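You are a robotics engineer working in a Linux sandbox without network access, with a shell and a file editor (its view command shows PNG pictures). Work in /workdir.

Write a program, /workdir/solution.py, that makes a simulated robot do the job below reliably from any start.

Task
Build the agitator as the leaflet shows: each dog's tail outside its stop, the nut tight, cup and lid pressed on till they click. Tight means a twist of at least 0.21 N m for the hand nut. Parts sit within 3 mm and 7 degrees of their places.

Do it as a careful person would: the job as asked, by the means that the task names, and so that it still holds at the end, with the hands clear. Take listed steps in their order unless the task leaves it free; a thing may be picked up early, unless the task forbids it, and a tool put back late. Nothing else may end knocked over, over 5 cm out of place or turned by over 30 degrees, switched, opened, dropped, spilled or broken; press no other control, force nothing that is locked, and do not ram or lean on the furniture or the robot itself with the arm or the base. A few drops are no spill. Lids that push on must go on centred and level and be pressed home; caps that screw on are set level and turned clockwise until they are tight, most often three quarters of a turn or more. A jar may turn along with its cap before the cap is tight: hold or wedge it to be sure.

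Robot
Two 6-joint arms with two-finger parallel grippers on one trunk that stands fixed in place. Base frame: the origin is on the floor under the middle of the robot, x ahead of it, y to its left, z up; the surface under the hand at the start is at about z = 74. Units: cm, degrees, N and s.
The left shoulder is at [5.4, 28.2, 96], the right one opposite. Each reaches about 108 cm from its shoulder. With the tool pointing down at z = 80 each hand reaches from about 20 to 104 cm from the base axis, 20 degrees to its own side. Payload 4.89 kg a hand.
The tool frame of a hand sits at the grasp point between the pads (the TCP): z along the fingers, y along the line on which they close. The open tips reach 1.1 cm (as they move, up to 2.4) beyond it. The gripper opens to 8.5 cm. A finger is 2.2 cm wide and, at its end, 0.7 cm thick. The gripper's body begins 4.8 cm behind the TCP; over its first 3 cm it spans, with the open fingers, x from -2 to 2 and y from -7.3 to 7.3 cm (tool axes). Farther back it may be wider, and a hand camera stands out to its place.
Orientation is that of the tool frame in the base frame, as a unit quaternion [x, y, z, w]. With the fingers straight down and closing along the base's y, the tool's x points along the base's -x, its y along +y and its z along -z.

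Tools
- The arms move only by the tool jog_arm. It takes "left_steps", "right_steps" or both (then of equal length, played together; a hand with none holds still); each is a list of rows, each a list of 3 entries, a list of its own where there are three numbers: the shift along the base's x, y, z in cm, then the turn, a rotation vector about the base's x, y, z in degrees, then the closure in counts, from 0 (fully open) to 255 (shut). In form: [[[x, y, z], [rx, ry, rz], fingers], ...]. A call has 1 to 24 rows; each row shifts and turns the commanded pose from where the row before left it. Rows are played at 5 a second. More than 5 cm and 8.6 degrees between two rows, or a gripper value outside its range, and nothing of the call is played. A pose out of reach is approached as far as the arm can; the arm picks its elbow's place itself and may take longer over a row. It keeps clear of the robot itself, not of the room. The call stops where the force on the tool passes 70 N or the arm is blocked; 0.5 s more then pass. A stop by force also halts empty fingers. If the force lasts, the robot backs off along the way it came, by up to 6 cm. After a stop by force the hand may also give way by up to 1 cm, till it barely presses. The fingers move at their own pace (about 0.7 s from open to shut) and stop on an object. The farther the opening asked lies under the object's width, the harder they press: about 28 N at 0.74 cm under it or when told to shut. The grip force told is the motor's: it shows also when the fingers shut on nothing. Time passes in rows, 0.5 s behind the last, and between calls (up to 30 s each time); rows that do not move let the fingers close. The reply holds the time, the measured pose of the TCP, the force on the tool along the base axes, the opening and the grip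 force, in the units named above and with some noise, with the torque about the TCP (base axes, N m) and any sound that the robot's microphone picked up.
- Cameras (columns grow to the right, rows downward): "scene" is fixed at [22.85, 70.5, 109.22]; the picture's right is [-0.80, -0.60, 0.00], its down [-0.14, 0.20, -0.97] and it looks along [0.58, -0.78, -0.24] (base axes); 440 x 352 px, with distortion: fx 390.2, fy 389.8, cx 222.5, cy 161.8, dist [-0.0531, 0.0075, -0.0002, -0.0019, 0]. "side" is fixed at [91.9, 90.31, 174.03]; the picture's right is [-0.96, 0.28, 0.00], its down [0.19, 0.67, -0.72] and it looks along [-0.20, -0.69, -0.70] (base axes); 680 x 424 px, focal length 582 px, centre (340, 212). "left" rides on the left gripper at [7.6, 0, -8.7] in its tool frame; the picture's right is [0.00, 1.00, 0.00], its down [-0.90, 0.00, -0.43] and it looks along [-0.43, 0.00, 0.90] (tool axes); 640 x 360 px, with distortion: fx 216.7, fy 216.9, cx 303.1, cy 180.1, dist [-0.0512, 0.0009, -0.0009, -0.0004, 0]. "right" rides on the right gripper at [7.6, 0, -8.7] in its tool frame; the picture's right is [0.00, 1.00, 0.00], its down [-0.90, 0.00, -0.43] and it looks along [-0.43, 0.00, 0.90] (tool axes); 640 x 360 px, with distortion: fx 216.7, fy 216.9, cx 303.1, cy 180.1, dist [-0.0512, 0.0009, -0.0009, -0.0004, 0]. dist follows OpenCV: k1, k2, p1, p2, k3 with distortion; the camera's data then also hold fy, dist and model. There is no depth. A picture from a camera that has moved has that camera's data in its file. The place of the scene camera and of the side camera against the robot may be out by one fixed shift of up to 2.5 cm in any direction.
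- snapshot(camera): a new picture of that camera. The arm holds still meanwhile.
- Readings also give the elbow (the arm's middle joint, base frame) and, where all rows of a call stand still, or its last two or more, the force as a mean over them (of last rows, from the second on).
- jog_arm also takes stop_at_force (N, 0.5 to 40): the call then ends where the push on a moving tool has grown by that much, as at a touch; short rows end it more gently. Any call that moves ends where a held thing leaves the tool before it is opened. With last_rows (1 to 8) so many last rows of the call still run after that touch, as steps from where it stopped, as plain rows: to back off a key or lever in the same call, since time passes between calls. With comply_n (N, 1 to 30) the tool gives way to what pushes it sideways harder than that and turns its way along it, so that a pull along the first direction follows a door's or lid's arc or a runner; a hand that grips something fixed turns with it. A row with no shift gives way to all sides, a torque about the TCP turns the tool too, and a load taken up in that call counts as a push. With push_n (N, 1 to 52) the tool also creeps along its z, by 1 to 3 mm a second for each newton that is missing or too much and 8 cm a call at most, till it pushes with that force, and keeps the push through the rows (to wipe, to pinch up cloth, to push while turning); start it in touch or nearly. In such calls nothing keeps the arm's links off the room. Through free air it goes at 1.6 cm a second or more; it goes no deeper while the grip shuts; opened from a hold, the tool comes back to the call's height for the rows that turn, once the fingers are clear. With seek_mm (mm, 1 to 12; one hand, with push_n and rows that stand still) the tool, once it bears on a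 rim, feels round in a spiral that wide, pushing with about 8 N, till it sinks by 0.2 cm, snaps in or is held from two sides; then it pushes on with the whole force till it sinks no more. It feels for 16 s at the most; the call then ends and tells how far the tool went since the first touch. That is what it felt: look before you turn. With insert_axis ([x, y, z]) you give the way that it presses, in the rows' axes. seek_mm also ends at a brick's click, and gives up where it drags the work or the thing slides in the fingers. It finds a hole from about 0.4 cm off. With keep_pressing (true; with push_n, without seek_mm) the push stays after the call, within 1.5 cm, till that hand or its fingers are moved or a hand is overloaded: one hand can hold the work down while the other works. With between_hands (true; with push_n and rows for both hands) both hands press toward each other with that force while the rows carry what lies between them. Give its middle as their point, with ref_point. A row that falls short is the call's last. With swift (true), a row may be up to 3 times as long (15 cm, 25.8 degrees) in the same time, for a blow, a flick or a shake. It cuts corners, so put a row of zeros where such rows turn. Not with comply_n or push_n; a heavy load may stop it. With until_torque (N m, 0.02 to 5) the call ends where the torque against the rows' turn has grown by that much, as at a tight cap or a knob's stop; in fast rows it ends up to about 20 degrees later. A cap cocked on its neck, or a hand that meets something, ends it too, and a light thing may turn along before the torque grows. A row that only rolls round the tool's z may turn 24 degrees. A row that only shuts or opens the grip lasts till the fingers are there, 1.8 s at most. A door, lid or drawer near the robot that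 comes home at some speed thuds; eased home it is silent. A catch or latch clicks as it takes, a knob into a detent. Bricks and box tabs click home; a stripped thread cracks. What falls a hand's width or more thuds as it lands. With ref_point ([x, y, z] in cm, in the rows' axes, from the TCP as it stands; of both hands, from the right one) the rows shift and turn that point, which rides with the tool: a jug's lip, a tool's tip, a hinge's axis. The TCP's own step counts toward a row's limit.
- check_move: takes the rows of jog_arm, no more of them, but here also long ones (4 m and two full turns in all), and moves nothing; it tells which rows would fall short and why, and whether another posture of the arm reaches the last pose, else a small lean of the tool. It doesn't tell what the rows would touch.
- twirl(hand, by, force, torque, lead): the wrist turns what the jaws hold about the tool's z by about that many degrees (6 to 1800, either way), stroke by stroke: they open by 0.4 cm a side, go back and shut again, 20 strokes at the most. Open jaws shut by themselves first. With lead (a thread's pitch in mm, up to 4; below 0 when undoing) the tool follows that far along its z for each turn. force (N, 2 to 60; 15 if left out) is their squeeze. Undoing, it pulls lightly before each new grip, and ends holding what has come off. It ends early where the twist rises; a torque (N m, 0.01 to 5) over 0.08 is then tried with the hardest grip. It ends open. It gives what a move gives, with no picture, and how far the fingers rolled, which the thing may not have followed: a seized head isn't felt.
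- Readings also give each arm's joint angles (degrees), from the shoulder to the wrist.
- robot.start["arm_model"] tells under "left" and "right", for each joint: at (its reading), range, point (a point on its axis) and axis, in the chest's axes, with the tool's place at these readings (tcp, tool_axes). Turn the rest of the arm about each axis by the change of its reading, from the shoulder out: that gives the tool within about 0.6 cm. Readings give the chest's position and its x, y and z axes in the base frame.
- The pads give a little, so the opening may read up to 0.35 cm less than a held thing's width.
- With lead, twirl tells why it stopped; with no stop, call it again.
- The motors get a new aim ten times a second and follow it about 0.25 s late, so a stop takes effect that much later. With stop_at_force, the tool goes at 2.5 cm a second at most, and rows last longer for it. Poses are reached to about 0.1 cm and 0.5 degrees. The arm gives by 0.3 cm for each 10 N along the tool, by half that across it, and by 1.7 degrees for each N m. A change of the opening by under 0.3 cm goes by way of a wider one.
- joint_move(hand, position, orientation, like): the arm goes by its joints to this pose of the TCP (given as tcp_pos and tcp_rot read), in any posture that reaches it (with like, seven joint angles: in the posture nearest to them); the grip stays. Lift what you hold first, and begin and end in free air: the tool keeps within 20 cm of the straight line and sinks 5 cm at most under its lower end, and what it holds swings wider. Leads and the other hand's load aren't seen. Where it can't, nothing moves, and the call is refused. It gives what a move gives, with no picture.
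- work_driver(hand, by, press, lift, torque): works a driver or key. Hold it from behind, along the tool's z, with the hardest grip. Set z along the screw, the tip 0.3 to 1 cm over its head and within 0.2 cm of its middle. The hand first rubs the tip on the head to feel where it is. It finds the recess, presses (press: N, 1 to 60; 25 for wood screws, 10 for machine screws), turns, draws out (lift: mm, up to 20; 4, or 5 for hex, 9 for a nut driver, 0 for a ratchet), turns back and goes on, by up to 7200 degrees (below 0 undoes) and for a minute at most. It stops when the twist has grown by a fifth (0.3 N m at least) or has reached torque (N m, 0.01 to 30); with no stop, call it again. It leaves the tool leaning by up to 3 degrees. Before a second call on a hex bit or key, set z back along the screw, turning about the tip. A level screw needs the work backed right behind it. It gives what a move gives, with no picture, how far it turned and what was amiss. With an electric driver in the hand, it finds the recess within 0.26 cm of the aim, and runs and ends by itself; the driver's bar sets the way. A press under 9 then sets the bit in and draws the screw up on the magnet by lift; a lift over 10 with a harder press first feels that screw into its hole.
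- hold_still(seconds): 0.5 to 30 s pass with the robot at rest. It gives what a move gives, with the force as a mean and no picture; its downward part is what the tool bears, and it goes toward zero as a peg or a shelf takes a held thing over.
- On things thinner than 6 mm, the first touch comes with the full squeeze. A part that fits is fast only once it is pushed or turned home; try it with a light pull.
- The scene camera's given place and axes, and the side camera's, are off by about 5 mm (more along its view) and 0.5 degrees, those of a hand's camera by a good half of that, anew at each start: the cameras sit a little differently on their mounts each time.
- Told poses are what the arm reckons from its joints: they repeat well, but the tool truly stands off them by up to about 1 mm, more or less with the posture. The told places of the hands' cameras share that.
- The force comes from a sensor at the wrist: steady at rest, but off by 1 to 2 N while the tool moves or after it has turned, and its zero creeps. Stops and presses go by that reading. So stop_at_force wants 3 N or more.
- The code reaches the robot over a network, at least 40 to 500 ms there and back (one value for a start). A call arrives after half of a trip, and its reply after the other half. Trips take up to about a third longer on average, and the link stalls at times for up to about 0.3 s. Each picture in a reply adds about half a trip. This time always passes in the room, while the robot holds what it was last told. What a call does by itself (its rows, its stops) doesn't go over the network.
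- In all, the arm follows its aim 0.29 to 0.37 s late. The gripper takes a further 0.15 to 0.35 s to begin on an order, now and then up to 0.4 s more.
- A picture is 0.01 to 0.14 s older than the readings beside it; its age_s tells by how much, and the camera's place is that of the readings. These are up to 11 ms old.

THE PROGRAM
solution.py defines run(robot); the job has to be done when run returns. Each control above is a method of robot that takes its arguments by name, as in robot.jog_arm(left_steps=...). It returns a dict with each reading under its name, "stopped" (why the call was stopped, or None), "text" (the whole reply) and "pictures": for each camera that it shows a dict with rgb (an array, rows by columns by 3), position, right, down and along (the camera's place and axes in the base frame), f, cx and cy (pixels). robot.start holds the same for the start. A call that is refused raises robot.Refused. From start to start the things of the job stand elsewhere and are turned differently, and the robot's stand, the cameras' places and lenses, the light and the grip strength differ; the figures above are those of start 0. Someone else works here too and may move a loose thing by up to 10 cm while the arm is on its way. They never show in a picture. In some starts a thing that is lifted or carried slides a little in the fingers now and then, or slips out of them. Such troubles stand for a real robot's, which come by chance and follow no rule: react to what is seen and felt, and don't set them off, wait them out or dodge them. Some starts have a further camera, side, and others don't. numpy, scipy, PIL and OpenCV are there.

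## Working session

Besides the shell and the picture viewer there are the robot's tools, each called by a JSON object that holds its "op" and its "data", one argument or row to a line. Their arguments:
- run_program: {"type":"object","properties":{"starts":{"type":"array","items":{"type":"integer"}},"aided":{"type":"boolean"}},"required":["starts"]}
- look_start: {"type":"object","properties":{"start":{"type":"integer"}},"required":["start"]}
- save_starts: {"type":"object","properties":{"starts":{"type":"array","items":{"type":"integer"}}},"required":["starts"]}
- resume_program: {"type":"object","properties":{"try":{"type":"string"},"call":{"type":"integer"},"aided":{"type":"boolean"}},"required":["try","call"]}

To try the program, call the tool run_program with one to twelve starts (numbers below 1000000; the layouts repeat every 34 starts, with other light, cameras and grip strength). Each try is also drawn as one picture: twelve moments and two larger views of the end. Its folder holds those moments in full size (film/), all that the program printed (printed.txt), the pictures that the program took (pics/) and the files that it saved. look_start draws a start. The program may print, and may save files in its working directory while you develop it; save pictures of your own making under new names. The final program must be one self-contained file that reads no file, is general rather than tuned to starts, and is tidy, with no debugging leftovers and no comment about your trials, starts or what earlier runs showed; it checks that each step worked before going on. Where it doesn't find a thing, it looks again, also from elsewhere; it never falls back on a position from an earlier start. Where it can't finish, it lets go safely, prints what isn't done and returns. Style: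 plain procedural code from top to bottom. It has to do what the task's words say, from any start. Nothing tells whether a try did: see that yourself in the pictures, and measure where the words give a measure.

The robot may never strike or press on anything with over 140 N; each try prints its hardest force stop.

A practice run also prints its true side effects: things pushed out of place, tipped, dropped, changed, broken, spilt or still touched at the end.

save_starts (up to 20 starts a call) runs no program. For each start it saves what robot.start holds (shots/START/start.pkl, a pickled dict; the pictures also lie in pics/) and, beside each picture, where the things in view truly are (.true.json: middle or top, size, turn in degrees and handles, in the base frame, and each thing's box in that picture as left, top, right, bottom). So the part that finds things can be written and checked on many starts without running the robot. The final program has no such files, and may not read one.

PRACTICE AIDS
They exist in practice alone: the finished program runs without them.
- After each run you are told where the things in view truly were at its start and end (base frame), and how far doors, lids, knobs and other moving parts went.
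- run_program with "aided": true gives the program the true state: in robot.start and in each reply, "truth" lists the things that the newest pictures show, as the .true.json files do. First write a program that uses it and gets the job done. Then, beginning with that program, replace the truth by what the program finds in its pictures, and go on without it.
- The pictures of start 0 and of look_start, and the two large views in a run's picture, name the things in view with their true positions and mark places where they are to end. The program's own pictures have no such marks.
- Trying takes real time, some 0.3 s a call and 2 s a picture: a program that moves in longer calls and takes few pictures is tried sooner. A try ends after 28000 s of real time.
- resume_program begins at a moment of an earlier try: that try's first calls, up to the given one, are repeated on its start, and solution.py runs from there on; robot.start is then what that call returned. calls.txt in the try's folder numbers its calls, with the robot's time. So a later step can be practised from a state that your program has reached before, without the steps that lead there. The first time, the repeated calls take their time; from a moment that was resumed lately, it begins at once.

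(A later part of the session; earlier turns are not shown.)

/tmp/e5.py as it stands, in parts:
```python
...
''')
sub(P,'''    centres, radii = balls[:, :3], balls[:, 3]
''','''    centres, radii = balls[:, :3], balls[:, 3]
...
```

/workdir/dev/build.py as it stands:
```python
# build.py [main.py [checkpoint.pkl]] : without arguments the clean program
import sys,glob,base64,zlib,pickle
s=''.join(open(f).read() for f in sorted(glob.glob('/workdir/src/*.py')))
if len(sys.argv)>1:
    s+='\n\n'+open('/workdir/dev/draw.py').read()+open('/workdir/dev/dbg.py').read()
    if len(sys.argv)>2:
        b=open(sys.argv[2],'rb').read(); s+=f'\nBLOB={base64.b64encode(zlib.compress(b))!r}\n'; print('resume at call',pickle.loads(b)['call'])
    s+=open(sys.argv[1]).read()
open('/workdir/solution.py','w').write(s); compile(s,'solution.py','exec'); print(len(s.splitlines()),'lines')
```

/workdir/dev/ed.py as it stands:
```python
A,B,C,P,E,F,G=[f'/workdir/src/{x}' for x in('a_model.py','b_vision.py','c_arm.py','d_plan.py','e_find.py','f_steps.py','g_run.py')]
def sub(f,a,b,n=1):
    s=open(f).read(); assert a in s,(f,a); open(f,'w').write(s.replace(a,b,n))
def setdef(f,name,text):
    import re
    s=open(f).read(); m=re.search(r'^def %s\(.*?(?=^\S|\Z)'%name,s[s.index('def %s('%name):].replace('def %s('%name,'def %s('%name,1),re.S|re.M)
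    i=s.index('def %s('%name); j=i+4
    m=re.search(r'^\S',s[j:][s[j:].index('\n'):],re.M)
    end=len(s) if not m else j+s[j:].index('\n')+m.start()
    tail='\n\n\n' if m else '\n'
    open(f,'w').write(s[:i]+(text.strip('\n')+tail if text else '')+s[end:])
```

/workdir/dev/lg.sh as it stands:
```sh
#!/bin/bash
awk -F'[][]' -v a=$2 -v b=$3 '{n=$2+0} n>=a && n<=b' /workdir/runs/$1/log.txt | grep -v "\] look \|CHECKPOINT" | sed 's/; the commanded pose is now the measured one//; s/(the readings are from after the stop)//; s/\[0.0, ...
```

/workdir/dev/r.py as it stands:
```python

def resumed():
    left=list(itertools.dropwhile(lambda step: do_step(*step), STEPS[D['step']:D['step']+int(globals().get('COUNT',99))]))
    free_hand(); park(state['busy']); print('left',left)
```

{"op": "run_program", "data": {
  "starts": [124,125,126,127,128,129,130,131,132,133,134,135],
  "aided": true
}}

```text
start 124: the program ran to its end; ended at 877 s after 433 calls; force stops 0; side effects: none; picture: runs/028_start124/film.png
truly, at the start (base frame, cm): agitator base middle [79.8, -11.3, 86.8], turned -94.0 degrees; thrust ring middle [70.2, 8.0, 75.3], turned -94.0 degrees; auger middle [92.0, 11.6, 79.7], turned -92.0 degrees; dog cam middle [69.9, -30.1, 75.7], turned -94.0 degrees; drive dog middle [62.1, -22.5, 75.8], turned 180.0 degrees; drive dog middle [89.3, -44.9, 75.8], turned 18.0 degrees; drive dog middle [62.1, -27.9, 75.8], turned 116.0 degrees; drive dog middle [62.8, -37.6, 75.8], turned 163.0 degrees; retainer disc middle [72.9, 30.1, 76.0], turned 3.0 degrees; hand nut middle [86.9, 24.6, 75.7], turned 68.0 degrees; softener cup middle [84.3, -32.2, 79.1], turned -94.0 degrees; cup lid middle [80.3, -49.9, 76.1], turned -111.0 degrees
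truly, at the end (base frame, cm): agitator base middle [79.8, -11.3, 86.8], turned -94.0 degrees; thrust ring middle [79.7, -11.3, 84.8], turned -100.0 degrees; auger middle [79.8, -11.3, 90.1], turned -107.0 degrees; dog cam middle [79.8, -11.3, 94.7], turned -91.0 degrees; drive dog middle [80.3, -14.0, 95.2], turned -91.0 degrees; drive dog middle [82.5, -10.8, 95.2], turned -1.0 degrees; drive dog middle [79.3, -8.6, 95.2], turned 85.0 degrees; drive dog middle [77.1, -11.8, 95.2], turned 179.0 degrees; retainer disc middle [79.8, -11.3, 96.4], turned -38.0 degrees; hand nut middle [79.8, -11.3, 98.3], turned 10.0 degrees; softener cup middle [79.8, -11.3, 98.7], turned -95.0 degrees; cup lid middle [79.8, -11.3, 103.5], turned -83.0 degrees
| 0:ring S0@4 t-0.07 l40/24 x1 -0.53 m0.48 | 54:auger l30/12 x1 -0.02 m0.75 | 74:cam r0/1 x1 -0.00 m0.52 | 94:dog r5p/19 x4 -0.18 m0.53 | 132:dog r5p/19 x1 -0.24 m0.57 | 154:dog r5p/19 x4 -0.19 m0.49 | 190:dog r5p/21 x1 -0.12 m0.50 crook3.2 | 212:disc l20/8 x1 -0.02 m0.57 | 233:nut l20/6 x1 +0.13 m0.43 t-0.03 grip 20.4 strokes 27 0.40,0.40,0.40 | 385:cup r0/1 x1 -0.12 m0.78 | 404:lid r5/2 x1 -0.01 m0.50 t+0.18 [The agitator is built.] | end 433 877s ['snap', 'snap']

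start 125: the program ran to its end; ended at 833 s after 450 calls; force stops 0; side effects: none; picture: runs/028_start125/film.png
truly, at the start (base frame, cm): agitator base middle [85.2, 4.7, 86.8], turned -95.0 degrees; thrust ring middle [72.8, 36.6, 75.3], turned -24.0 degrees; auger middle [89.4, 29.4, 79.7], turned -168.0 degrees; dog cam middle [68.9, -17.8, 75.7], turned -47.0 degrees; drive dog middle [84.4, -36.8, 75.8], turned 117.0 degrees; drive dog middle [79.3, -27.8, 75.8], turned 113.0 degrees; drive dog middle [79.4, -33.3, 75.8], turned -65.0 degrees; drive dog middle [65.2, -7.3, 75.8], turned 0.0 degrees; retainer disc middle [90.0, 41.5, 76.0], turned -97.0 degrees; hand nut middle [98.9, 25.8, 75.7], turned -41.0 degrees; softener cup middle [89.5, -16.2, 79.1], turned -95.0 degrees; cup lid middle [88.0, -29.1, 76.1], turned -95.0 degrees
truly, at the end (base frame, cm): agitator base middle [85.5, 4.5, 86.8], turned -106.0 degrees; thrust ring middle [85.5, 4.5, 84.8], turned -61.0 degrees; auger middle [85.5, 4.5, 90.1], turned 167.0 degrees; dog cam middle [85.5, 4.5, 94.7], turned -17.0 degrees; drive dog middle [82.7, 4.8, 95.2], turned 162.0 degrees; drive dog middle [85.2, 1.8, 95.2], turned -107.0 degrees; drive dog middle [85.8, 7.3, 95.2], turned 71.0 degrees; drive dog middle [88.3, 4.3, 95.2], turned -18.0 degrees; retainer disc middle [85.5, 4.5, 96.4], turned -138.0 degrees; hand nut middle [85.5, 4.5, 98.3], turned -156.0 degrees; softener cup middle [85.5, 4.5, 98.7], turned -83.0 degrees; cup lid middle [85.5, 4.5, 103.5], turned -73.0 degrees
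| 0:ring S0@4 t-0.25 l40/24 x1 -0.49 m0.47 | 55:auger l20/6 x1 -0.01 m0.76 | 78:cam l15/5 x1 -0.02 m0.38 | 97:dog l20p/22 x1 -0.04 m0.50 | 131:dog r25p/28 x1 -0.10 m0.66 | 151:dog r30p/33 x1 -0.14 m0.63 | 173:dog r20p/40 x4 -0.11 m0.56 crook2.1 | 210:disc l15/5 x1 +0.04 m0.56 | 232:nut l30/12 x1 +0.08 m0.53 t-0.03 grip 37.2 strokes 27 0.32,0.40,0.40 | 399:cup r25/10 x1 +0.02 m0.74 | 420:lid r30/12 x1 +0.03 m0.54 t+0.19 [The agitator is built.] | end 450 833s ['snap', 'snap']

start 126: the program ran to its end; ended at 906 s after 492 calls; force stops 0; side effects: none; picture: runs/028_start126/film.png
truly, at the start (base frame, cm): agitator base middle [88.3, -9.3, 86.8], turned -89.0 degrees; thrust ring middle [71.5, 20.2, 75.3], turned -152.0 degrees; auger middle [93.3, 17.1, 79.7], turned 111.0 degrees; dog cam middle [82.1, -51.1, 75.7], turned 29.0 degrees; drive dog middle [86.7, -40.8, 75.8], turned -118.0 degrees; drive dog middle [70.2, -36.8, 75.8], turned 110.0 degrees; drive dog middle [75.6, -27.3, 75.8], turned 178.0 degrees; drive dog middle [80.7, -37.1, 75.8], turned 161.0 degrees; retainer disc middle [81.0, 33.5, 76.0], turned 47.0 degrees; hand nut middle [91.2, 31.3, 75.7], turned -175.0 degrees; softener cup middle [94.4, -29.7, 79.1], turned -89.0 degrees; cup lid middle [96.0, -43.3, 76.1], turned 7.0 degrees
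truly, at the end (base frame, cm): agitator base middle [88.3, -9.2, 86.8], turned -92.0 degrees; thrust ring middle [88.4, -9.2, 84.8], turned -168.0 degrees; auger middle [88.3, -9.2, 90.1], turned 92.0 degrees; dog cam middle [88.3, -9.1, 94.7], turned 88.0 degrees; drive dog middle [85.6, -9.6, 95.2], turned 178.0 degrees; drive dog middle [91.1, -8.6, 95.2], turned -3.0 degrees; drive dog middle [87.9, -6.4, 95.2], turned 88.0 degrees; drive dog middle [88.8, -11.9, 95.2], turned -92.0 degrees; retainer disc middle [88.4, -9.1, 96.4], turned 2.0 degrees; hand nut middle [88.3, -9.2, 98.3], turned 128.0 degrees; softener cup middle [88.3, -9.2, 98.7], turned -76.0 degrees; cup lid middle [88.4, -9.2, 103.6], turned 29.0 degrees
| 0:ring S0@4 t-0.08 l40/24 x1 -0.45 m0.52 | 55:auger l35/24 x1 -0.08 m0.72 | 76:cam r20/8 x1 -0.00 m0.52 | 97:dog r15p/22 x1 -0.18 m0.54 | 128:dog r25p/26 x9 -0.20 m0.63 | 185:dog r-20p/30 x1 -0.11 m0.55 | 203:dog r20p/38 x1 -0.01 m0.57 crook2.1 | 226:disc l35/18 x1 +0.04 m0.55 | 247:nut l35/18 x1 +0.14 m0.51 t-0.03 grip 24.8 strokes 36 0.14,0.16,0.18,0.17,0.16,0.16,0.21,0.18,0.22,0.24,0.27,0.25 | 449:cup r20/6 x1 -0.00 m0.79 | 466:lid r25/9 x1 +0.03 m0.63 t+0.16 [The agitator is built.] | end 492 906s ['snap', 'snap']

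start 127: the program ran to its end; ended at 958 s after 493 calls; force stops 0; side effects: none; picture: runs/028_start127/film.png
truly, at the start (base frame, cm): agitator base middle [83.4, -4.4, 86.8], turned -88.0 degrees; thrust ring middle [71.6, 33.2, 75.3], turned -71.0 degrees; auger middle [82.3, 18.2, 79.7], turned 0.0 degrees; dog cam middle [75.6, -46.7, 75.7], turned -87.0 degrees; drive dog middle [96.0, -35.7, 75.8], turned -44.0 degrees; drive dog middle [66.6, -20.7, 75.8], turned 127.0 degrees; drive dog middle [89.0, -36.0, 75.8], turned -143.0 degrees; drive dog middle [67.8, -44.1, 75.8], turned -3.0 degrees; retainer disc middle [67.5, 24.0, 76.0], turned -5.0 degrees; hand nut middle [86.2, 34.7, 75.7], turned 115.0 degrees; softener cup middle [90.2, -24.6, 79.1], turned -88.0 degrees; cup lid middle [87.9, -45.9, 76.1], turned -177.0 degrees
truly, at the end (base frame, cm): agitator base middle [83.0, -4.5, 86.8], turned -89.0 degrees; thrust ring middle [83.0, -4.6, 84.8], turned -113.0 degrees; auger middle [83.0, -4.5, 90.1], turned -12.0 degrees; dog cam middle [83.0, -4.5, 94.7], turned -90.0 degrees; drive dog middle [85.7, -3.9, 95.2], turned 5.0 degrees; drive dog middle [80.3, -5.1, 95.2], turned 180.0 degrees; drive dog middle [83.6, -7.2, 95.2], turned -89.0 degrees; drive dog middle [82.4, -1.8, 95.2], turned 93.0 degrees; retainer disc middle [83.0, -4.6, 96.4], turned -20.0 degrees; hand nut middle [83.0, -4.5, 98.3], turned 63.0 degrees; softener cup middle [83.0, -4.5, 98.7], turned -77.0 degrees; cup lid middle [83.0, -4.5, 103.5], turned -132.0 degrees
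| 0:ring S0@4 t-0.10 l40/25 x1 -0.56 m0.48 | 57:auger l25/8 x1 +0.04 m0.74 | 78:cam r15/6 [cam: cam slipped] S1@88 r15/5 x1 -0.00 m0.46 | 134:dog l15p/21 x1 -0.12 m0.62 | 167:dog r15p/22 x1 -0.17 m0.56 | 189:dog r20p/23 x4 -0.14 m0.53 | 226:dog r30/48 x3 -0.10 m0.63 crook4.6 crook3.5 | 263:disc l20/6 x1 +0.04 m0.56 | 284:nut l20/6 x1 +0.02 m0.43 t-0.02 grip 36.6 strokes 27 0.40,0.40,0.40 | 445:cup r15/5 x1 -0.10 m0.78 | 463:lid r15/5 x1 -0.02 m0.58 t+0.16 [The agitator is built.] | end 493 958s ['snap', 'snap']

start 128: the program ran to its end; ended at 918 s after 470 calls; force stops 0; side effects: none; picture: runs/028_start128/film.png
truly, at the start (base frame, cm): agitator base middle [81.2, -0.6, 86.8], turned -93.0 degrees; thrust ring middle [76.6, 25.7, 75.3], turned -3.0 degrees; auger middle [92.2, 20.7, 79.7], turned 158.0 degrees; dog cam middle [64.0, -24.4, 75.7], turned -79.0 degrees; drive dog middle [73.3, -27.2, 75.8], turned 29.0 degrees; drive dog middle [73.2, -21.5, 75.8], turned 27.0 degrees; drive dog middle [70.5, -42.8, 75.8], turned -24.0 degrees; drive dog middle [85.2, -42.3, 75.8], turned -62.0 degrees; retainer disc middle [85.3, 34.0, 76.0], turned -166.0 degrees; hand nut middle [68.0, 35.2, 75.7], turned -2.0 degrees; softener cup middle [81.3, -23.2, 79.1], turned 176.0 degrees; cup lid middle [84.7, -34.3, 76.1], turned -93.0 degrees
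truly, at the end (base frame, cm): agitator base middle [81.1, -0.6, 86.8], turned -95.0 degrees; thrust ring middle [81.1, -0.6, 84.8], turned -3.0 degrees; auger middle [81.1, -0.6, 90.1], turned 143.0 degrees; dog cam middle [81.1, -0.6, 94.7], turned -95.0 degrees; drive dog middle [80.9, 2.2, 95.2], turned 83.0 degrees; drive dog middle [78.4, -0.9, 95.2], turned 176.0 degrees; drive dog middle [81.5, -3.3, 95.2], turned -95.0 degrees; retainer disc middle [81.1, -0.6, 96.4], turned 163.0 degrees; hand nut middle [81.1, -0.6, 98.3], turned -66.0 degrees; softener cup middle [81.1, -0.6, 98.7], turned -172.0 degrees; cup lid middle [81.1, -0.6, 103.5], turned -54.0 degrees
| 0:ring S0@4 t-0.02 l40/24 x1 -0.47 m0.52 | 56:auger l25/8 x1 -0.01 m0.75 | 76:cam r15/5 x2 +0.00 m0.50 | 97:dog r15p/21 x4 -0.13 m0.54 | 143:dog r10p/23 x1 -0.18 m0.59 | 163:dog r-10p/23 [dog: dog slipped] S1@172 r-10p/23 x1 -0.13 m0.70 | 226:dog r20p/29 x1 -0.15 m0.63 crook2.2 | 247:disc l15/5 x1 +0.09 m0.63 | 268:nut l10/3 x1 +0.12 m0.41 t-0.04 grip 41.7 strokes 27 0.40,0.40,0.40 | 425:cup r15/5 x1 -0.10 m0.77 | 442:lid r15/5 x1 +0.04 m0.63 t+0.14 [The agitator is built.] | end 470 918s ['snap', 'snap']

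start 129: the program ran to its end; ended at 874 s after 438 calls; force stops 0; side effects: none; picture: runs/028_start129/film.png
truly, at the start (base frame, cm): agitator base middle [78.6, -13.7, 86.8], turned -88.0 degrees; thrust ring middle [75.3, 29.0, 75.3], turned -136.0 degrees; auger middle [87.6, 13.3, 79.7], turned 90.0 degrees; dog cam middle [65.9, -55.1, 75.7], turned -34.0 degrees; drive dog middle [71.2, -45.7, 75.8], turned 123.0 degrees; drive dog middle [61.2, -33.1, 75.8], turned -24.0 degrees; drive dog middle [71.0, -35.6, 75.8], turned 53.0 degrees; drive dog middle [74.7, -54.3, 75.8], turned -98.0 degrees; retainer disc middle [67.8, 8.3, 76.0], turned 20.0 degrees; hand nut middle [72.2, 19.4, 75.7], turned 106.0 degrees; softener cup middle [82.6, -39.5, 79.1], turned -162.0 degrees; cup lid middle [83.6, -53.9, 76.1], turned -25.0 degrees
truly, at the end (base frame, cm): agitator base middle [78.5, -13.7, 86.8], turned -88.0 degrees; thrust ring middle [78.5, -13.7, 84.8], turned -161.0 degrees; auger middle [78.5, -13.7, 90.1], turned 74.0 degrees; dog cam middle [78.5, -13.7, 94.7], turned 2.0 degrees; drive dog middle [75.8, -14.4, 95.2], turned -178.0 degrees; drive dog middle [77.9, -11.0, 95.2], turned 88.0 degrees; drive dog middle [81.2, -13.0, 95.2], turned 2.0 degrees; drive dog middle [79.2, -16.4, 95.2], turned -86.0 degrees; retainer disc middle [78.6, -13.7, 96.4], turned 3.0 degrees; hand nut middle [78.5, -13.7, 98.3], turned 59.0 degrees; softener cup middle [78.5, -13.7, 98.7], turned -141.0 degrees; cup lid middle [78.5, -13.7, 103.5], turned 5.0 degrees
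| 0:ring S0@4 t+0.00 l40/24 x1 -0.54 m0.41 | 57:auger l30/12 x1 -0.02 m0.77 | 76:cam r0/1 [cam: cam is not where it was] S1@82 r0/1 x1 +0.00 m0.56 | 126:dog r5p/19 x1 -0.11 m0.62 | 158:dog r5p/19 x1 -0.09 m0.62 | 176:dog r5p/19 x1 -0.19 m0.62 | 199:dog r5p/21 x1 -0.12 m0.63 crook4.3 | 222:disc r0/0 x1 +0.03 m0.60 | 241:nut r20/6 x1 +0.05 m0.51 t-0.02 grip 29.6 strokes 27 0.40,0.40,0.40 | 392:cup r0/0 x1 -0.07 m0.77 | 411:lid r0/2 x1 -0.12 m0.62 t+0.18 [The agitator is built.] | end 438 874s ['snap', 'snap']

start 130: the program ran to its end; ended at 883 s after 456 calls; force stops 0; side effects: none; picture: runs/028_start130/film.png
truly, at the start (base frame, cm): agitator base middle [79.4, 9.6, 86.8], turned -87.0 degrees; thrust ring middle [69.5, 46.8, 75.3], turned 6.0 degrees; auger middle [88.2, 31.7, 79.7], turned -135.0 degrees; dog cam middle [70.2, -13.0, 75.7], turned 62.0 degrees; drive dog middle [75.4, -34.0, 75.8], turned -83.0 degrees; drive dog middle [67.1, -31.5, 75.8], turned -143.0 degrees; drive dog middle [72.7, -29.9, 75.8], turned -71.0 degrees; drive dog middle [84.1, -33.1, 75.8], turned 27.0 degrees; retainer disc middle [70.9, 37.2, 76.0], turned 68.0 degrees; hand nut middle [80.9, 47.5, 75.7], turned 82.0 degrees; softener cup middle [82.7, -11.8, 79.1], turned 96.0 degrees; cup lid middle [86.4, -23.6, 76.1], turned -87.0 degrees
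truly, at the end (base frame, cm): agitator base middle [79.4, 9.5, 86.8], turned -89.0 degrees; thrust ring middle [79.4, 9.5, 84.8], turned -9.0 degrees; auger middle [79.4, 9.4, 90.1], turned -151.0 degrees; dog cam middle [79.3, 9.5, 94.7], turned 91.0 degrees; drive dog middle [78.7, 12.2, 95.2], turned 91.0 degrees; drive dog middle [79.9, 6.8, 95.2], turned -89.0 degrees; drive dog middle [76.6, 8.9, 95.2], turned -180.0 degrees; drive dog middle [82.0, 10.1, 95.2], turned 1.0 degrees; retainer disc middle [79.3, 9.5, 96.4], turned 48.0 degrees; hand nut middle [79.4, 9.5, 98.3], turned 26.0 degrees; softener cup middle [79.4, 9.4, 98.7], turned 91.0 degrees; cup lid middle [79.4, 9.4, 103.5], turned -65.0 degrees
| 0:ring S0@4 t-0.21 l40/25 x1 -0.44 m0.41 | 55:auger l20/6 x1 +0.01 m0.78 | 76:cam l10/4 x1 -0.02 m0.47 | 94:dog r20p/23 x1 -0.11 m0.50 | 125:dog r20p/27 x6 -0.15 m0.49 | 170:dog r20p/32 x1 -0.04 m0.49 | 189:dog r0/21R l5p/17 x1 -0.05 m0.60 crook1.7 | 223:disc l0/0 x1 -0.02 m0.59 | 242:nut l0/0 x1 +0.06 m0.46 t-0.01 grip 41.7 strokes 27 0.40,0.40,0.40 | 401:cup r20/7 x1 -0.01 m0.68 t-0.06 | 427:lid r25/9 x1 -0.02 m0.57 t+0.20 [The agitator is built.] | end 456 883s ['snap', 'snap']

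start 131: the program ran to its end; ended at 816 s after 428 calls; force stops 0; side effects: none; picture: runs/028_start131/film.png
truly, at the start (base frame, cm): agitator base middle [79.7, 6.1, 86.8], turned -86.0 degrees; thrust ring middle [77.7, 33.3, 75.3], turned 156.0 degrees; auger middle [89.7, 26.6, 79.7], turned 14.0 degrees; dog cam middle [73.5, -20.2, 75.7], turned -161.0 degrees; drive dog middle [64.8, -22.9, 75.8], turned 90.0 degrees; drive dog middle [70.8, -35.4, 75.8], turned -173.0 degrees; drive dog middle [66.2, -33.5, 75.8], turned -20.0 degrees; drive dog middle [64.5, -28.7, 75.8], turned 123.0 degrees; retainer disc middle [66.2, 38.4, 76.0], turned 180.0 degrees; hand nut middle [61.5, 25.5, 75.7], turned 109.0 degrees; softener cup middle [86.9, -14.0, 79.1], turned -86.0 degrees; cup lid middle [88.1, -32.0, 76.1], turned -64.0 degrees; leaflet middle [106.1, -14.9, 88.2], turned -86.0 degrees; agitator kit board middle [87.6, 6.6, 74.9], turned -86.0 degrees
truly, at the end (base frame, cm): agitator base middle [79.6, 6.1, 86.8], turned -86.0 degrees; thrust ring middle [79.6, 6.2, 84.8], turned 137.0 degrees; auger middle [79.6, 6.1, 90.1], turned 3.0 degrees; dog cam middle [79.5, 6.1, 94.7], turned -176.0 degrees; drive dog middle [78.8, 8.8, 95.2], turned 92.0 degrees; drive dog middle [80.3, 3.4, 95.2], turned -85.0 degrees; drive dog middle [82.2, 6.8, 95.2], turned 4.0 degrees; drive dog middle [76.8, 5.4, 95.2], turned -177.0 degrees; retainer disc middle [79.6, 6.1, 96.4], turned -144.0 degrees; hand nut middle [79.6, 6.1, 98.3], turned 74.0 degrees; softener cup middle [79.6, 6.1, 98.7], turned -76.0 degrees; cup lid middle [79.6, 6.1, 103.5], turned -38.0 degrees
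| 0:ring S0@4 t-0.04 l40/24 x1 -0.50 m0.45 | 57:auger l20/6 x1 -0.00 m0.77 | 77:cam r20/7 x1 -0.01 m0.34 | 96:dog r20p/23 x1 -0.15 m0.54 | 126:dog r15p/23 x3 -0.12 m0.52 | 154:dog r20p/25 x2 -0.11 m0.58 | 179:dog r20p/37 x1 -0.08 m0.55 crook3.1 | 200:disc l5/3 x1 +0.00 m0.61 | 221:nut l5/2 x1 +0.04 m0.43 t-0.04 grip 33.9 strokes 27 0.40,0.40,0.40 | 379:cup r20/6 x1 -0.10 m0.66 | 398:lid r20/6 x1 +0.01 m0.51 t+0.14 [The agitator is built.] | end 428 816s ['snap', 'snap']

start 132: the program ran to its end; ended at 954 s after 499 calls; force stops 0; side effects: none; picture: runs/028_start132/film.png
truly, at the start (base frame, cm): agitator base middle [80.6, -0.5, 86.8], turned -95.0 degrees; thrust ring middle [71.2, 18.8, 75.3], turned -95.0 degrees; auger middle [94.6, 22.7, 79.7], turned 88.0 degrees; dog cam middle [70.6, -19.3, 75.7], turned -95.0 degrees; drive dog middle [62.3, -38.0, 75.8], turned 139.0 degrees; drive dog middle [74.6, -38.7, 75.8], turned -108.0 degrees; drive dog middle [69.5, -33.8, 75.8], turned -7.0 degrees; drive dog middle [66.1, -30.0, 75.8], turned 156.0 degrees; retainer disc middle [71.8, 37.9, 76.0], turned 35.0 degrees; hand nut middle [84.1, 17.7, 75.7], turned 65.0 degrees; softener cup middle [85.0, -21.4, 79.1], turned -95.0 degrees; cup lid middle [84.1, -42.9, 76.1], turned 39.0 degrees
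truly, at the end (base frame, cm): agitator base middle [80.4, -0.5, 86.8], turned -94.0 degrees; thrust ring middle [80.5, -0.5, 84.8], turned -96.0 degrees; auger middle [80.5, -0.6, 90.1], turned 74.0 degrees; dog cam middle [80.5, -0.6, 94.7], turned -93.0 degrees; drive dog middle [77.7, -1.0, 95.2], turned 177.0 degrees; drive dog middle [80.1, 2.2, 95.2], turned 87.0 degrees; drive dog middle [83.3, -0.2, 95.2], turned -6.0 degrees; drive dog middle [80.9, -3.3, 95.2], turned -93.0 degrees; retainer disc middle [80.4, -0.6, 96.4], turned -7.0 degrees; hand nut middle [80.4, -0.5, 98.3], turned 28.0 degrees; softener cup middle [80.5, -0.6, 98.7], turned -113.0 degrees; cup lid middle [80.5, -0.6, 103.5], turned 68.0 degrees
| 0:ring S0@4 t-0.11 l40/24 x1 -0.39 m0.51 | 56:auger l25/9 [auger: auger slipped] S1@65 F:auger0.73 l25/8 x1 -0.03 m0.76 | 110:cam r10/6 [cam: cam slipped] S1@121 r10/5 x1 +0.03 m0.43 | 166:dog r10p/21 x1 -0.17 m0.57 | 193:dog r10p/21 x1 -0.13 m0.52 | 212:dog r15p/25 x1 -0.09 m0.59 | 231:dog r20p/29 x4 -0.13 m0.53 crook2.1 | 264:disc l10/4 x1 +0.01 m0.61 | 286:nut l10/3 x1 +0.10 m0.43 t-0.04 grip 26.9 strokes 27 0.40,0.40,0.40 | 451:cup r10/4 x1 -0.10 m0.75 | 471:lid r15/5 x1 -0.01 m0.56 t+0.16 [The agitator is built.] | end 499 954s ['snap', 'snap']

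start 133: the program ran to its end; ended at 917 s after 492 calls; force stops 0; side effects: none; picture: runs/028_start133/film.png
truly, at the start (base frame, cm): agitator base middle [80.7, 2.4, 86.8], turned -90.0 degrees; thrust ring middle [78.3, 45.6, 75.3], turned 115.0 degrees; auger middle [92.7, 25.2, 79.7], turned -96.0 degrees; dog cam middle [72.3, -17.1, 75.7], turned -90.0 degrees; drive dog middle [69.2, -37.3, 75.8], turned 90.0 degrees; drive dog middle [66.7, -25.3, 75.8], turned -86.0 degrees; drive dog middle [92.8, -17.7, 75.8], turned -111.0 degrees; drive dog middle [62.9, -1.5, 75.8], turned 85.0 degrees; retainer disc middle [78.1, 28.1, 76.0], turned 144.0 degrees; hand nut middle [64.3, 30.1, 75.7], turned 45.0 degrees; softener cup middle [85.1, -24.9, 79.1], turned -179.0 degrees; cup lid middle [82.0, -39.7, 76.1], turned -30.0 degrees
truly, at the end (base frame, cm): agitator base middle [80.7, 2.6, 86.8], turned -90.0 degrees; thrust ring middle [80.6, 2.6, 84.8], turned 88.0 degrees; auger middle [80.7, 2.6, 90.1], turned -108.0 degrees; dog cam middle [80.7, 2.6, 94.7], turned -89.0 degrees; drive dog middle [80.0, 5.3, 95.2], turned 90.0 degrees; drive dog middle [81.3, -0.1, 95.2], turned -85.0 degrees; drive dog middle [77.9, 1.9, 95.2], turned -178.0 degrees; drive dog middle [83.4, 3.2, 95.2], turned -1.0 degrees; retainer disc middle [80.7, 2.6, 96.4], turned 129.0 degrees; hand nut middle [80.7, 2.6, 98.3], turned 1.0 degrees; softener cup middle [80.7, 2.6, 98.7], turned -178.0 degrees; cup lid middle [80.7, 2.6, 103.5], turned -1.0 degrees
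| 0:ring S0@4 t+0.02 l40/24 x1 -0.47 m0.54 | 56:auger l20/6 x1 -0.01 m0.78 | 77:cam r15/5 [cam: cam slipped] S1@87 r15/6 x1 -0.03 m0.40 | 132:dog l15p/23 x4 -0.19 m0.61 | 176:dog r15p/23 x1 -0.23 m0.58 | 198:dog r20p/25 x4 -0.09 m0.57 | 232:dog r15p/48 x1 -0.17 m0.57 crook3.0 | 253:disc l10/3 x1 +0.05 m0.63 | 273:nut l10/3 x1 +0.07 m0.47 t-0.02 grip 39.2 strokes 27 0.40,0.40,0.40 | 442:cup r15/5 x1 -0.12 m0.75 | 462:lid r20/6 x1 -0.00 m0.52 t+0.18 [The agitator is built.] | end 492 917s ['thud', 'snap', 'snap']

start 134: the program ran to its end; ended at 912 s after 484 calls; force stops 0; side effects: none; picture: runs/028_start134/film.png
truly, at the start (base frame, cm): agitator base middle [52.1, 62.8, 86.8], turned -46.0 degrees; thrust ring middle [36.9, 77.2, 75.3], turned -134.0 degrees; auger middle [43.2, 85.9, 79.7], turned 20.0 degrees; dog cam middle [72.1, 25.2, 75.7], turned -171.0 degrees; drive dog middle [63.0, 30.7, 75.8], turned 149.0 degrees; drive dog middle [57.8, 43.7, 75.8], turned -140.0 degrees; drive dog middle [53.5, 37.7, 75.8], turned -101.0 degrees; drive dog middle [63.4, 38.1, 75.8], turned -77.0 degrees; retainer disc middle [21.7, 95.4, 76.0], turned 100.0 degrees; hand nut middle [28.3, 82.6, 75.7], turned -122.0 degrees; softener cup middle [66.7, 47.6, 79.1], turned -71.0 degrees; cup lid middle [84.0, 36.1, 76.1], turned 83.0 degrees; agitator kit board middle [57.9, 68.4, 74.9], turned -46.0 degrees
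truly, at the end (base frame, cm): agitator base middle [52.1, 62.8, 86.8], turned -46.0 degrees; thrust ring middle [52.1, 62.8, 84.8], turned -156.0 degrees; auger middle [52.1, 62.8, 90.1], turned -12.0 degrees; dog cam middle [52.2, 62.8, 94.7], turned -136.0 degrees; drive dog middle [50.6, 60.5, 95.2], turned -135.0 degrees; drive dog middle [54.5, 61.3, 95.2], turned -47.0 degrees; drive dog middle [49.8, 64.4, 95.2], turned 134.0 degrees; drive dog middle [53.7, 65.2, 95.2], turned 42.0 degrees; retainer disc middle [52.2, 62.8, 96.4], turned 43.0 degrees; hand nut middle [52.1, 62.8, 98.3], turned 174.0 degrees; softener cup middle [52.1, 62.8, 98.7], turned -51.0 degrees; cup lid middle [52.1, 62.8, 103.5], turned 112.0 degrees
| 0:ring S0@4 t+0.14 l40/24 x1 -0.51 m0.46 | 57:auger l-20/6 [auger: auger slipped] S1@66 F:auger0.70 l-20/6 x1 +0.11 m0.62 | 111:cam l0/0 x1 +0.00 m0.45 | 132:dog l5p/19 x1 -0.12 m0.49 | 159:dog l5p/19 x1 -0.12 m0.56 | 180:dog l5p/21 x1 -0.12 m0.51 | 202:dog l5p/21 x1 -0.19 m0.50 crook3.6 | 223:disc [disc: no disc is to be seen on board] S1@224 l0/0 x1 -0.05 m0.49 | 271:nut l0/0 x1 -0.06 m0.30 t-0.02 grip 33.4 strokes 27 0.40,0.40,0.40 | 432:cup l0/0 x1 -0.00 m0.70 t-0.12 | 457:lid l0/1 x1 -0.09 m0.53 t+0.19 [The agitator is built.] | end 484 912s ['snap', 'snap']

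start 135: the program ran to its end; ended at 983 s after 479 calls; force stops 0; side effects: none; picture: runs/028_start135/film.png
truly, at the start (base frame, cm): agitator base middle [85.1, -7.0, 86.8], turned -88.0 degrees; thrust ring middle [69.7, 12.0, 75.3], turned 72.0 degrees; auger middle [90.1, 24.3, 79.7], turned -13.0 degrees; dog cam middle [81.7, -31.3, 75.7], turned -83.0 degrees; drive dog middle [80.6, -47.2, 75.8], turned 73.0 degrees; drive dog middle [69.4, -38.3, 75.8], turned 98.0 degrees; drive dog middle [74.5, -41.3, 75.8], turned -100.0 degrees; drive dog middle [87.8, -48.0, 75.8], turned -85.0 degrees; retainer disc middle [71.2, 25.9, 76.0], turned -27.0 degrees; hand nut middle [85.9, 12.4, 75.7], turned -152.0 degrees; softener cup middle [93.2, -33.2, 79.1], turned -86.0 degrees; cup lid middle [95.2, -46.1, 76.1], turned 179.0 degrees
truly, at the end (base frame, cm): agitator base middle [85.3, -6.8, 86.8], turned -88.0 degrees; thrust ring middle [85.2, -6.7, 84.8], turned 62.0 degrees; auger middle [85.3, -6.8, 90.1], turned -30.0 degrees; dog cam middle [85.3, -6.8, 94.7], turned -89.0 degrees; drive dog middle [84.6, -4.1, 95.2], turned 91.0 degrees; drive dog middle [88.0, -6.2, 95.2], turned 2.0 degrees; drive dog middle [82.6, -7.4, 95.2], turned -177.0 degrees; drive dog middle [85.9, -9.5, 95.2], turned -87.0 degrees; retainer disc middle [85.3, -6.8, 96.4], turned -71.0 degrees; hand nut middle [85.3, -6.8, 98.3], turned 156.0 degrees; softener cup middle [85.3, -6.8, 98.7], turned -71.0 degrees; cup lid middle [85.3, -6.8, 103.5], turned -154.0 degrees
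| 0:ring S0@4 t-0.12 l40/24 x1 -0.41 m0.45 | 54:auger l30/13 x1 -0.01 m0.69 | 76:cam r15/5 x1 -0.06 m0.42 | 98:dog r10p/21 x1 -0.18 m0.55 | 125:dog r15p/27 x3 -0.13 m0.54 | 151:dog r20p/29 x1 -0.06 m0.48 | 169:dog r10/38 x1 -0.07 m0.62 crook1.8 | 192:disc l25/9 [disc: disc slipped] S1@202 r25/9 x1 +0.02 m0.62 | 247:nut l25/9 x9 +0.13 m0.38 t-0.06 grip 30.9 strokes 27 0.40,0.40,0.40 | 434:cup r20/6 x1 -0.06 m0.80 | 451:lid r25/9 x1 +0.01 m0.62 t+0.17 [The agitator is built.] | end 479 983s ['snap', 'snap']
```

```bash
cd /workdir; cp -r src src_028; grep -n "def clearance" src/*; sed -i "0,/sub(P,'''        if flat_distance/s//sub(C,'''        if flat_distance/; s/sub(P,'''    centres, radii/sub(C,'''    centres, radii/" /tmp/e5.py; python /tmp/e5.py; python dev/build.py dev/r.py; grep "STROKE" runs/028_start126/log.txt | awk '{printf "%s ", $NF}'; echo; dev/lg.sh 028_start126 422 441 250 | sed 's/.ref_point.: \[[^]]*\]//' | cut -c1-200
```

```text
src/c_arm.py:234:def clearance(balls, things):
2004 lines
0.0 0.02 0.02 0.03 0.05 0.01 0.03 0.03 0.03 0.0 0.06 0.02 0.03 0.01 0.04 0.04 0.03 0.03 0.04 0.02 0.02 0.03 0.04 0.25 0.14 0.16 0.18 0.17 0.16 0.16 0.21 0.18 0.22 0.24 0.27 0.25 
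[422  785.0]    r 2 0 0 255  -> [88.03,-9.38,100.61] F [-0.6,-0.5,0.9] T [-0.19,-0.17,-0.07] w 2.79 25.0  
[423  789.4]    r 15 0 [0.0,0.0,-30.0] 255 {'push_n': 6,'until_torque': 0.4,} -> [88.1,-9.2,100.5] F [-4.0,2.0,4.5] T [-0.27,-0.23,0.11] w 2.79 24.6  
[424  791.3]    r 2 0 0 148  -> [88.1,-9.2,100.5] F [-1.5,0.5,1.3] T [-0.16,-0.15,-0.07] w 3.6 0.1  
[424  791.3] STROKE right 14 30 0.18
[425  792.7]    r 4 [-0.03,-0.13,0.44] [-0.2,-0.1,29.3] 148  -> [88.04,-9.33,100.74] F [-1.4,0.5,0.3] T [-0.15,-0.17,-0.05] w 3.6 0.1  
[426  794.2]    r 2 0 0 255  -> [88.07,-9.32,100.7] F [-1.2,0.8,1.1] T [-0.08,-0.08,-0.03] w 2.79 25.3  
[427  798.6]    r 15 0 [0.0,0.0,-30.0] 255 {'push_n': 6,'until_torque': 0.4,} -> [88.03,-9.19,100.5] F [-2.7,2.8,4.2] T [-0.05,-0.24,0.16] w 2.79 24.5  
[428  800.6]    r 2 0 0 148  -> [88.03,-9.19,100.51] F [-1.8,0.7,1.1] T [-0.21,-0.2,-0.06] w 3.6 0.0  
[428  800.6] STROKE right 14 30 0.22
[429  802.1]    r 4 [0.04,-0.14,0.43] [-0.1,0.4,30.0] 148  -> [88.17,-9.37,100.68] F [-0.7,-0.1,0.4] T [-0.04,-0.09,-0.03] w 3.6 0.0  
[430  802.9]    r 1 [-0.1,0.04,-0.04] [0.4,0.0,0.4] 148  -> [88.08,-9.28,100.73] F [-1.0,-0.2,0.8] T [-0.06,-0.12,-0.05] w 3.6 0.0  
[431  804.6]    r 2 0 0 255  -> [88.09,-9.32,100.75] F [0.1,-1.3,1.1] T [-0.16,-0.09,-0.05] w 2.79 25.2  
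[432  809.0]    r 15 0 [0.0,0.0,-30.0] 255 {'push_n': 6,'until_torque': 0.4,} -> [88.13,-9.16,100.57] F [-1.9,-1.2,4.4] T [-0.09,-0.23,0.19] w 2.79 24.7  
[433  810.3]    r 2 0 0 148  -> [88.11,-9.16,100.36] F [-1.9,0.6,1.2] T [-0.2,-0.22,-0.05] w 3.6 0.1  
[433  810.3] STROKE right 14 30 0.24
[434  811.8]    r 4 [-0.04,-0.17,0.58] [0.1,-0.2,30.2] 148  -> [88.06,-9.31,100.98] F [-1.0,0.1,0.8] T [-0.09,-0.12,-0.06] w 3.6 0.2  
[435  812.6]    r 1 [0.01,-0.02,-0.34] [-0.1,0.0,0.1] 148  -> [88.08,-9.42,100.56] F [-1.1,0.1,0.8] T [-0.1,-0.12,-0.05] w 3.6 0.0  
[436  813.5]    r 1 [-0.01,0.06,0.06] [0.0,0.0,0.1] 148  -> [88.06,-9.3,100.65] F [-0.7,-0.2,0.5] T [-0.06,-0.08,-0.02] w 3.6 0.0  
[437  814.9]    r 2 0 0 255  -> [88.07,-9.32,100.65] F [-0.7,-0.6,1.2] T [-0.08,-0.11,-0.05] w 2.79 24.9  
[438  819.4]    r 15 0 [0.0,0.0,-30.0] 255 {'push_n': 6,'until_torque': 0.4,} -> [88.13,-9.16,100.47] F [-2.2,-0.2,5.9] T [-0.11,-0.25,0.22] w 2.79 24.8  
[439  821.4]    r 2 0 0 148  -> [88.13,-9.16,100.47] F [-1.6,0.3,1.5] T [-0.15,-0.16,-0.05] w 3.6 0.0  
[439  821.4] STROKE right 14 30 0.27
[440  822.9]    r 4 [-0.06,-0.17,0.47] [-0.1,0.0,29.6] 148  -> [88.05,-9.32,100.7] F [-0.8,-0.2,0.4] T [-0.07,-0.09,-0.03] w 3.6 0.1  
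[441  824.4]    r 2 0 0 255  -> [88.05,-9.33,100.73] F [-1.2,-0.2,2.4] T [-0.14,-0.08,-0.06] w 2.79 25.4  
```

```bash
cd /workdir && wc -l src/* && ls runs | tail -20
```

```text
  225 src/a_model.py
  277 src/b_vision.py
  253 src/c_arm.py
  223 src/d_plan.py
  366 src/e_find.py
  408 src/f_steps.py
   86 src/g_run.py
 1838 total
026_start0
026_start13
026_start15
026_start4
027_start0
027_start13
027_start2
027_start7
028_start124
028_start125
028_start126
028_start127
028_start128
028_start129
028_start130
028_start131
028_start132
028_start133
028_start134
028_start135
```

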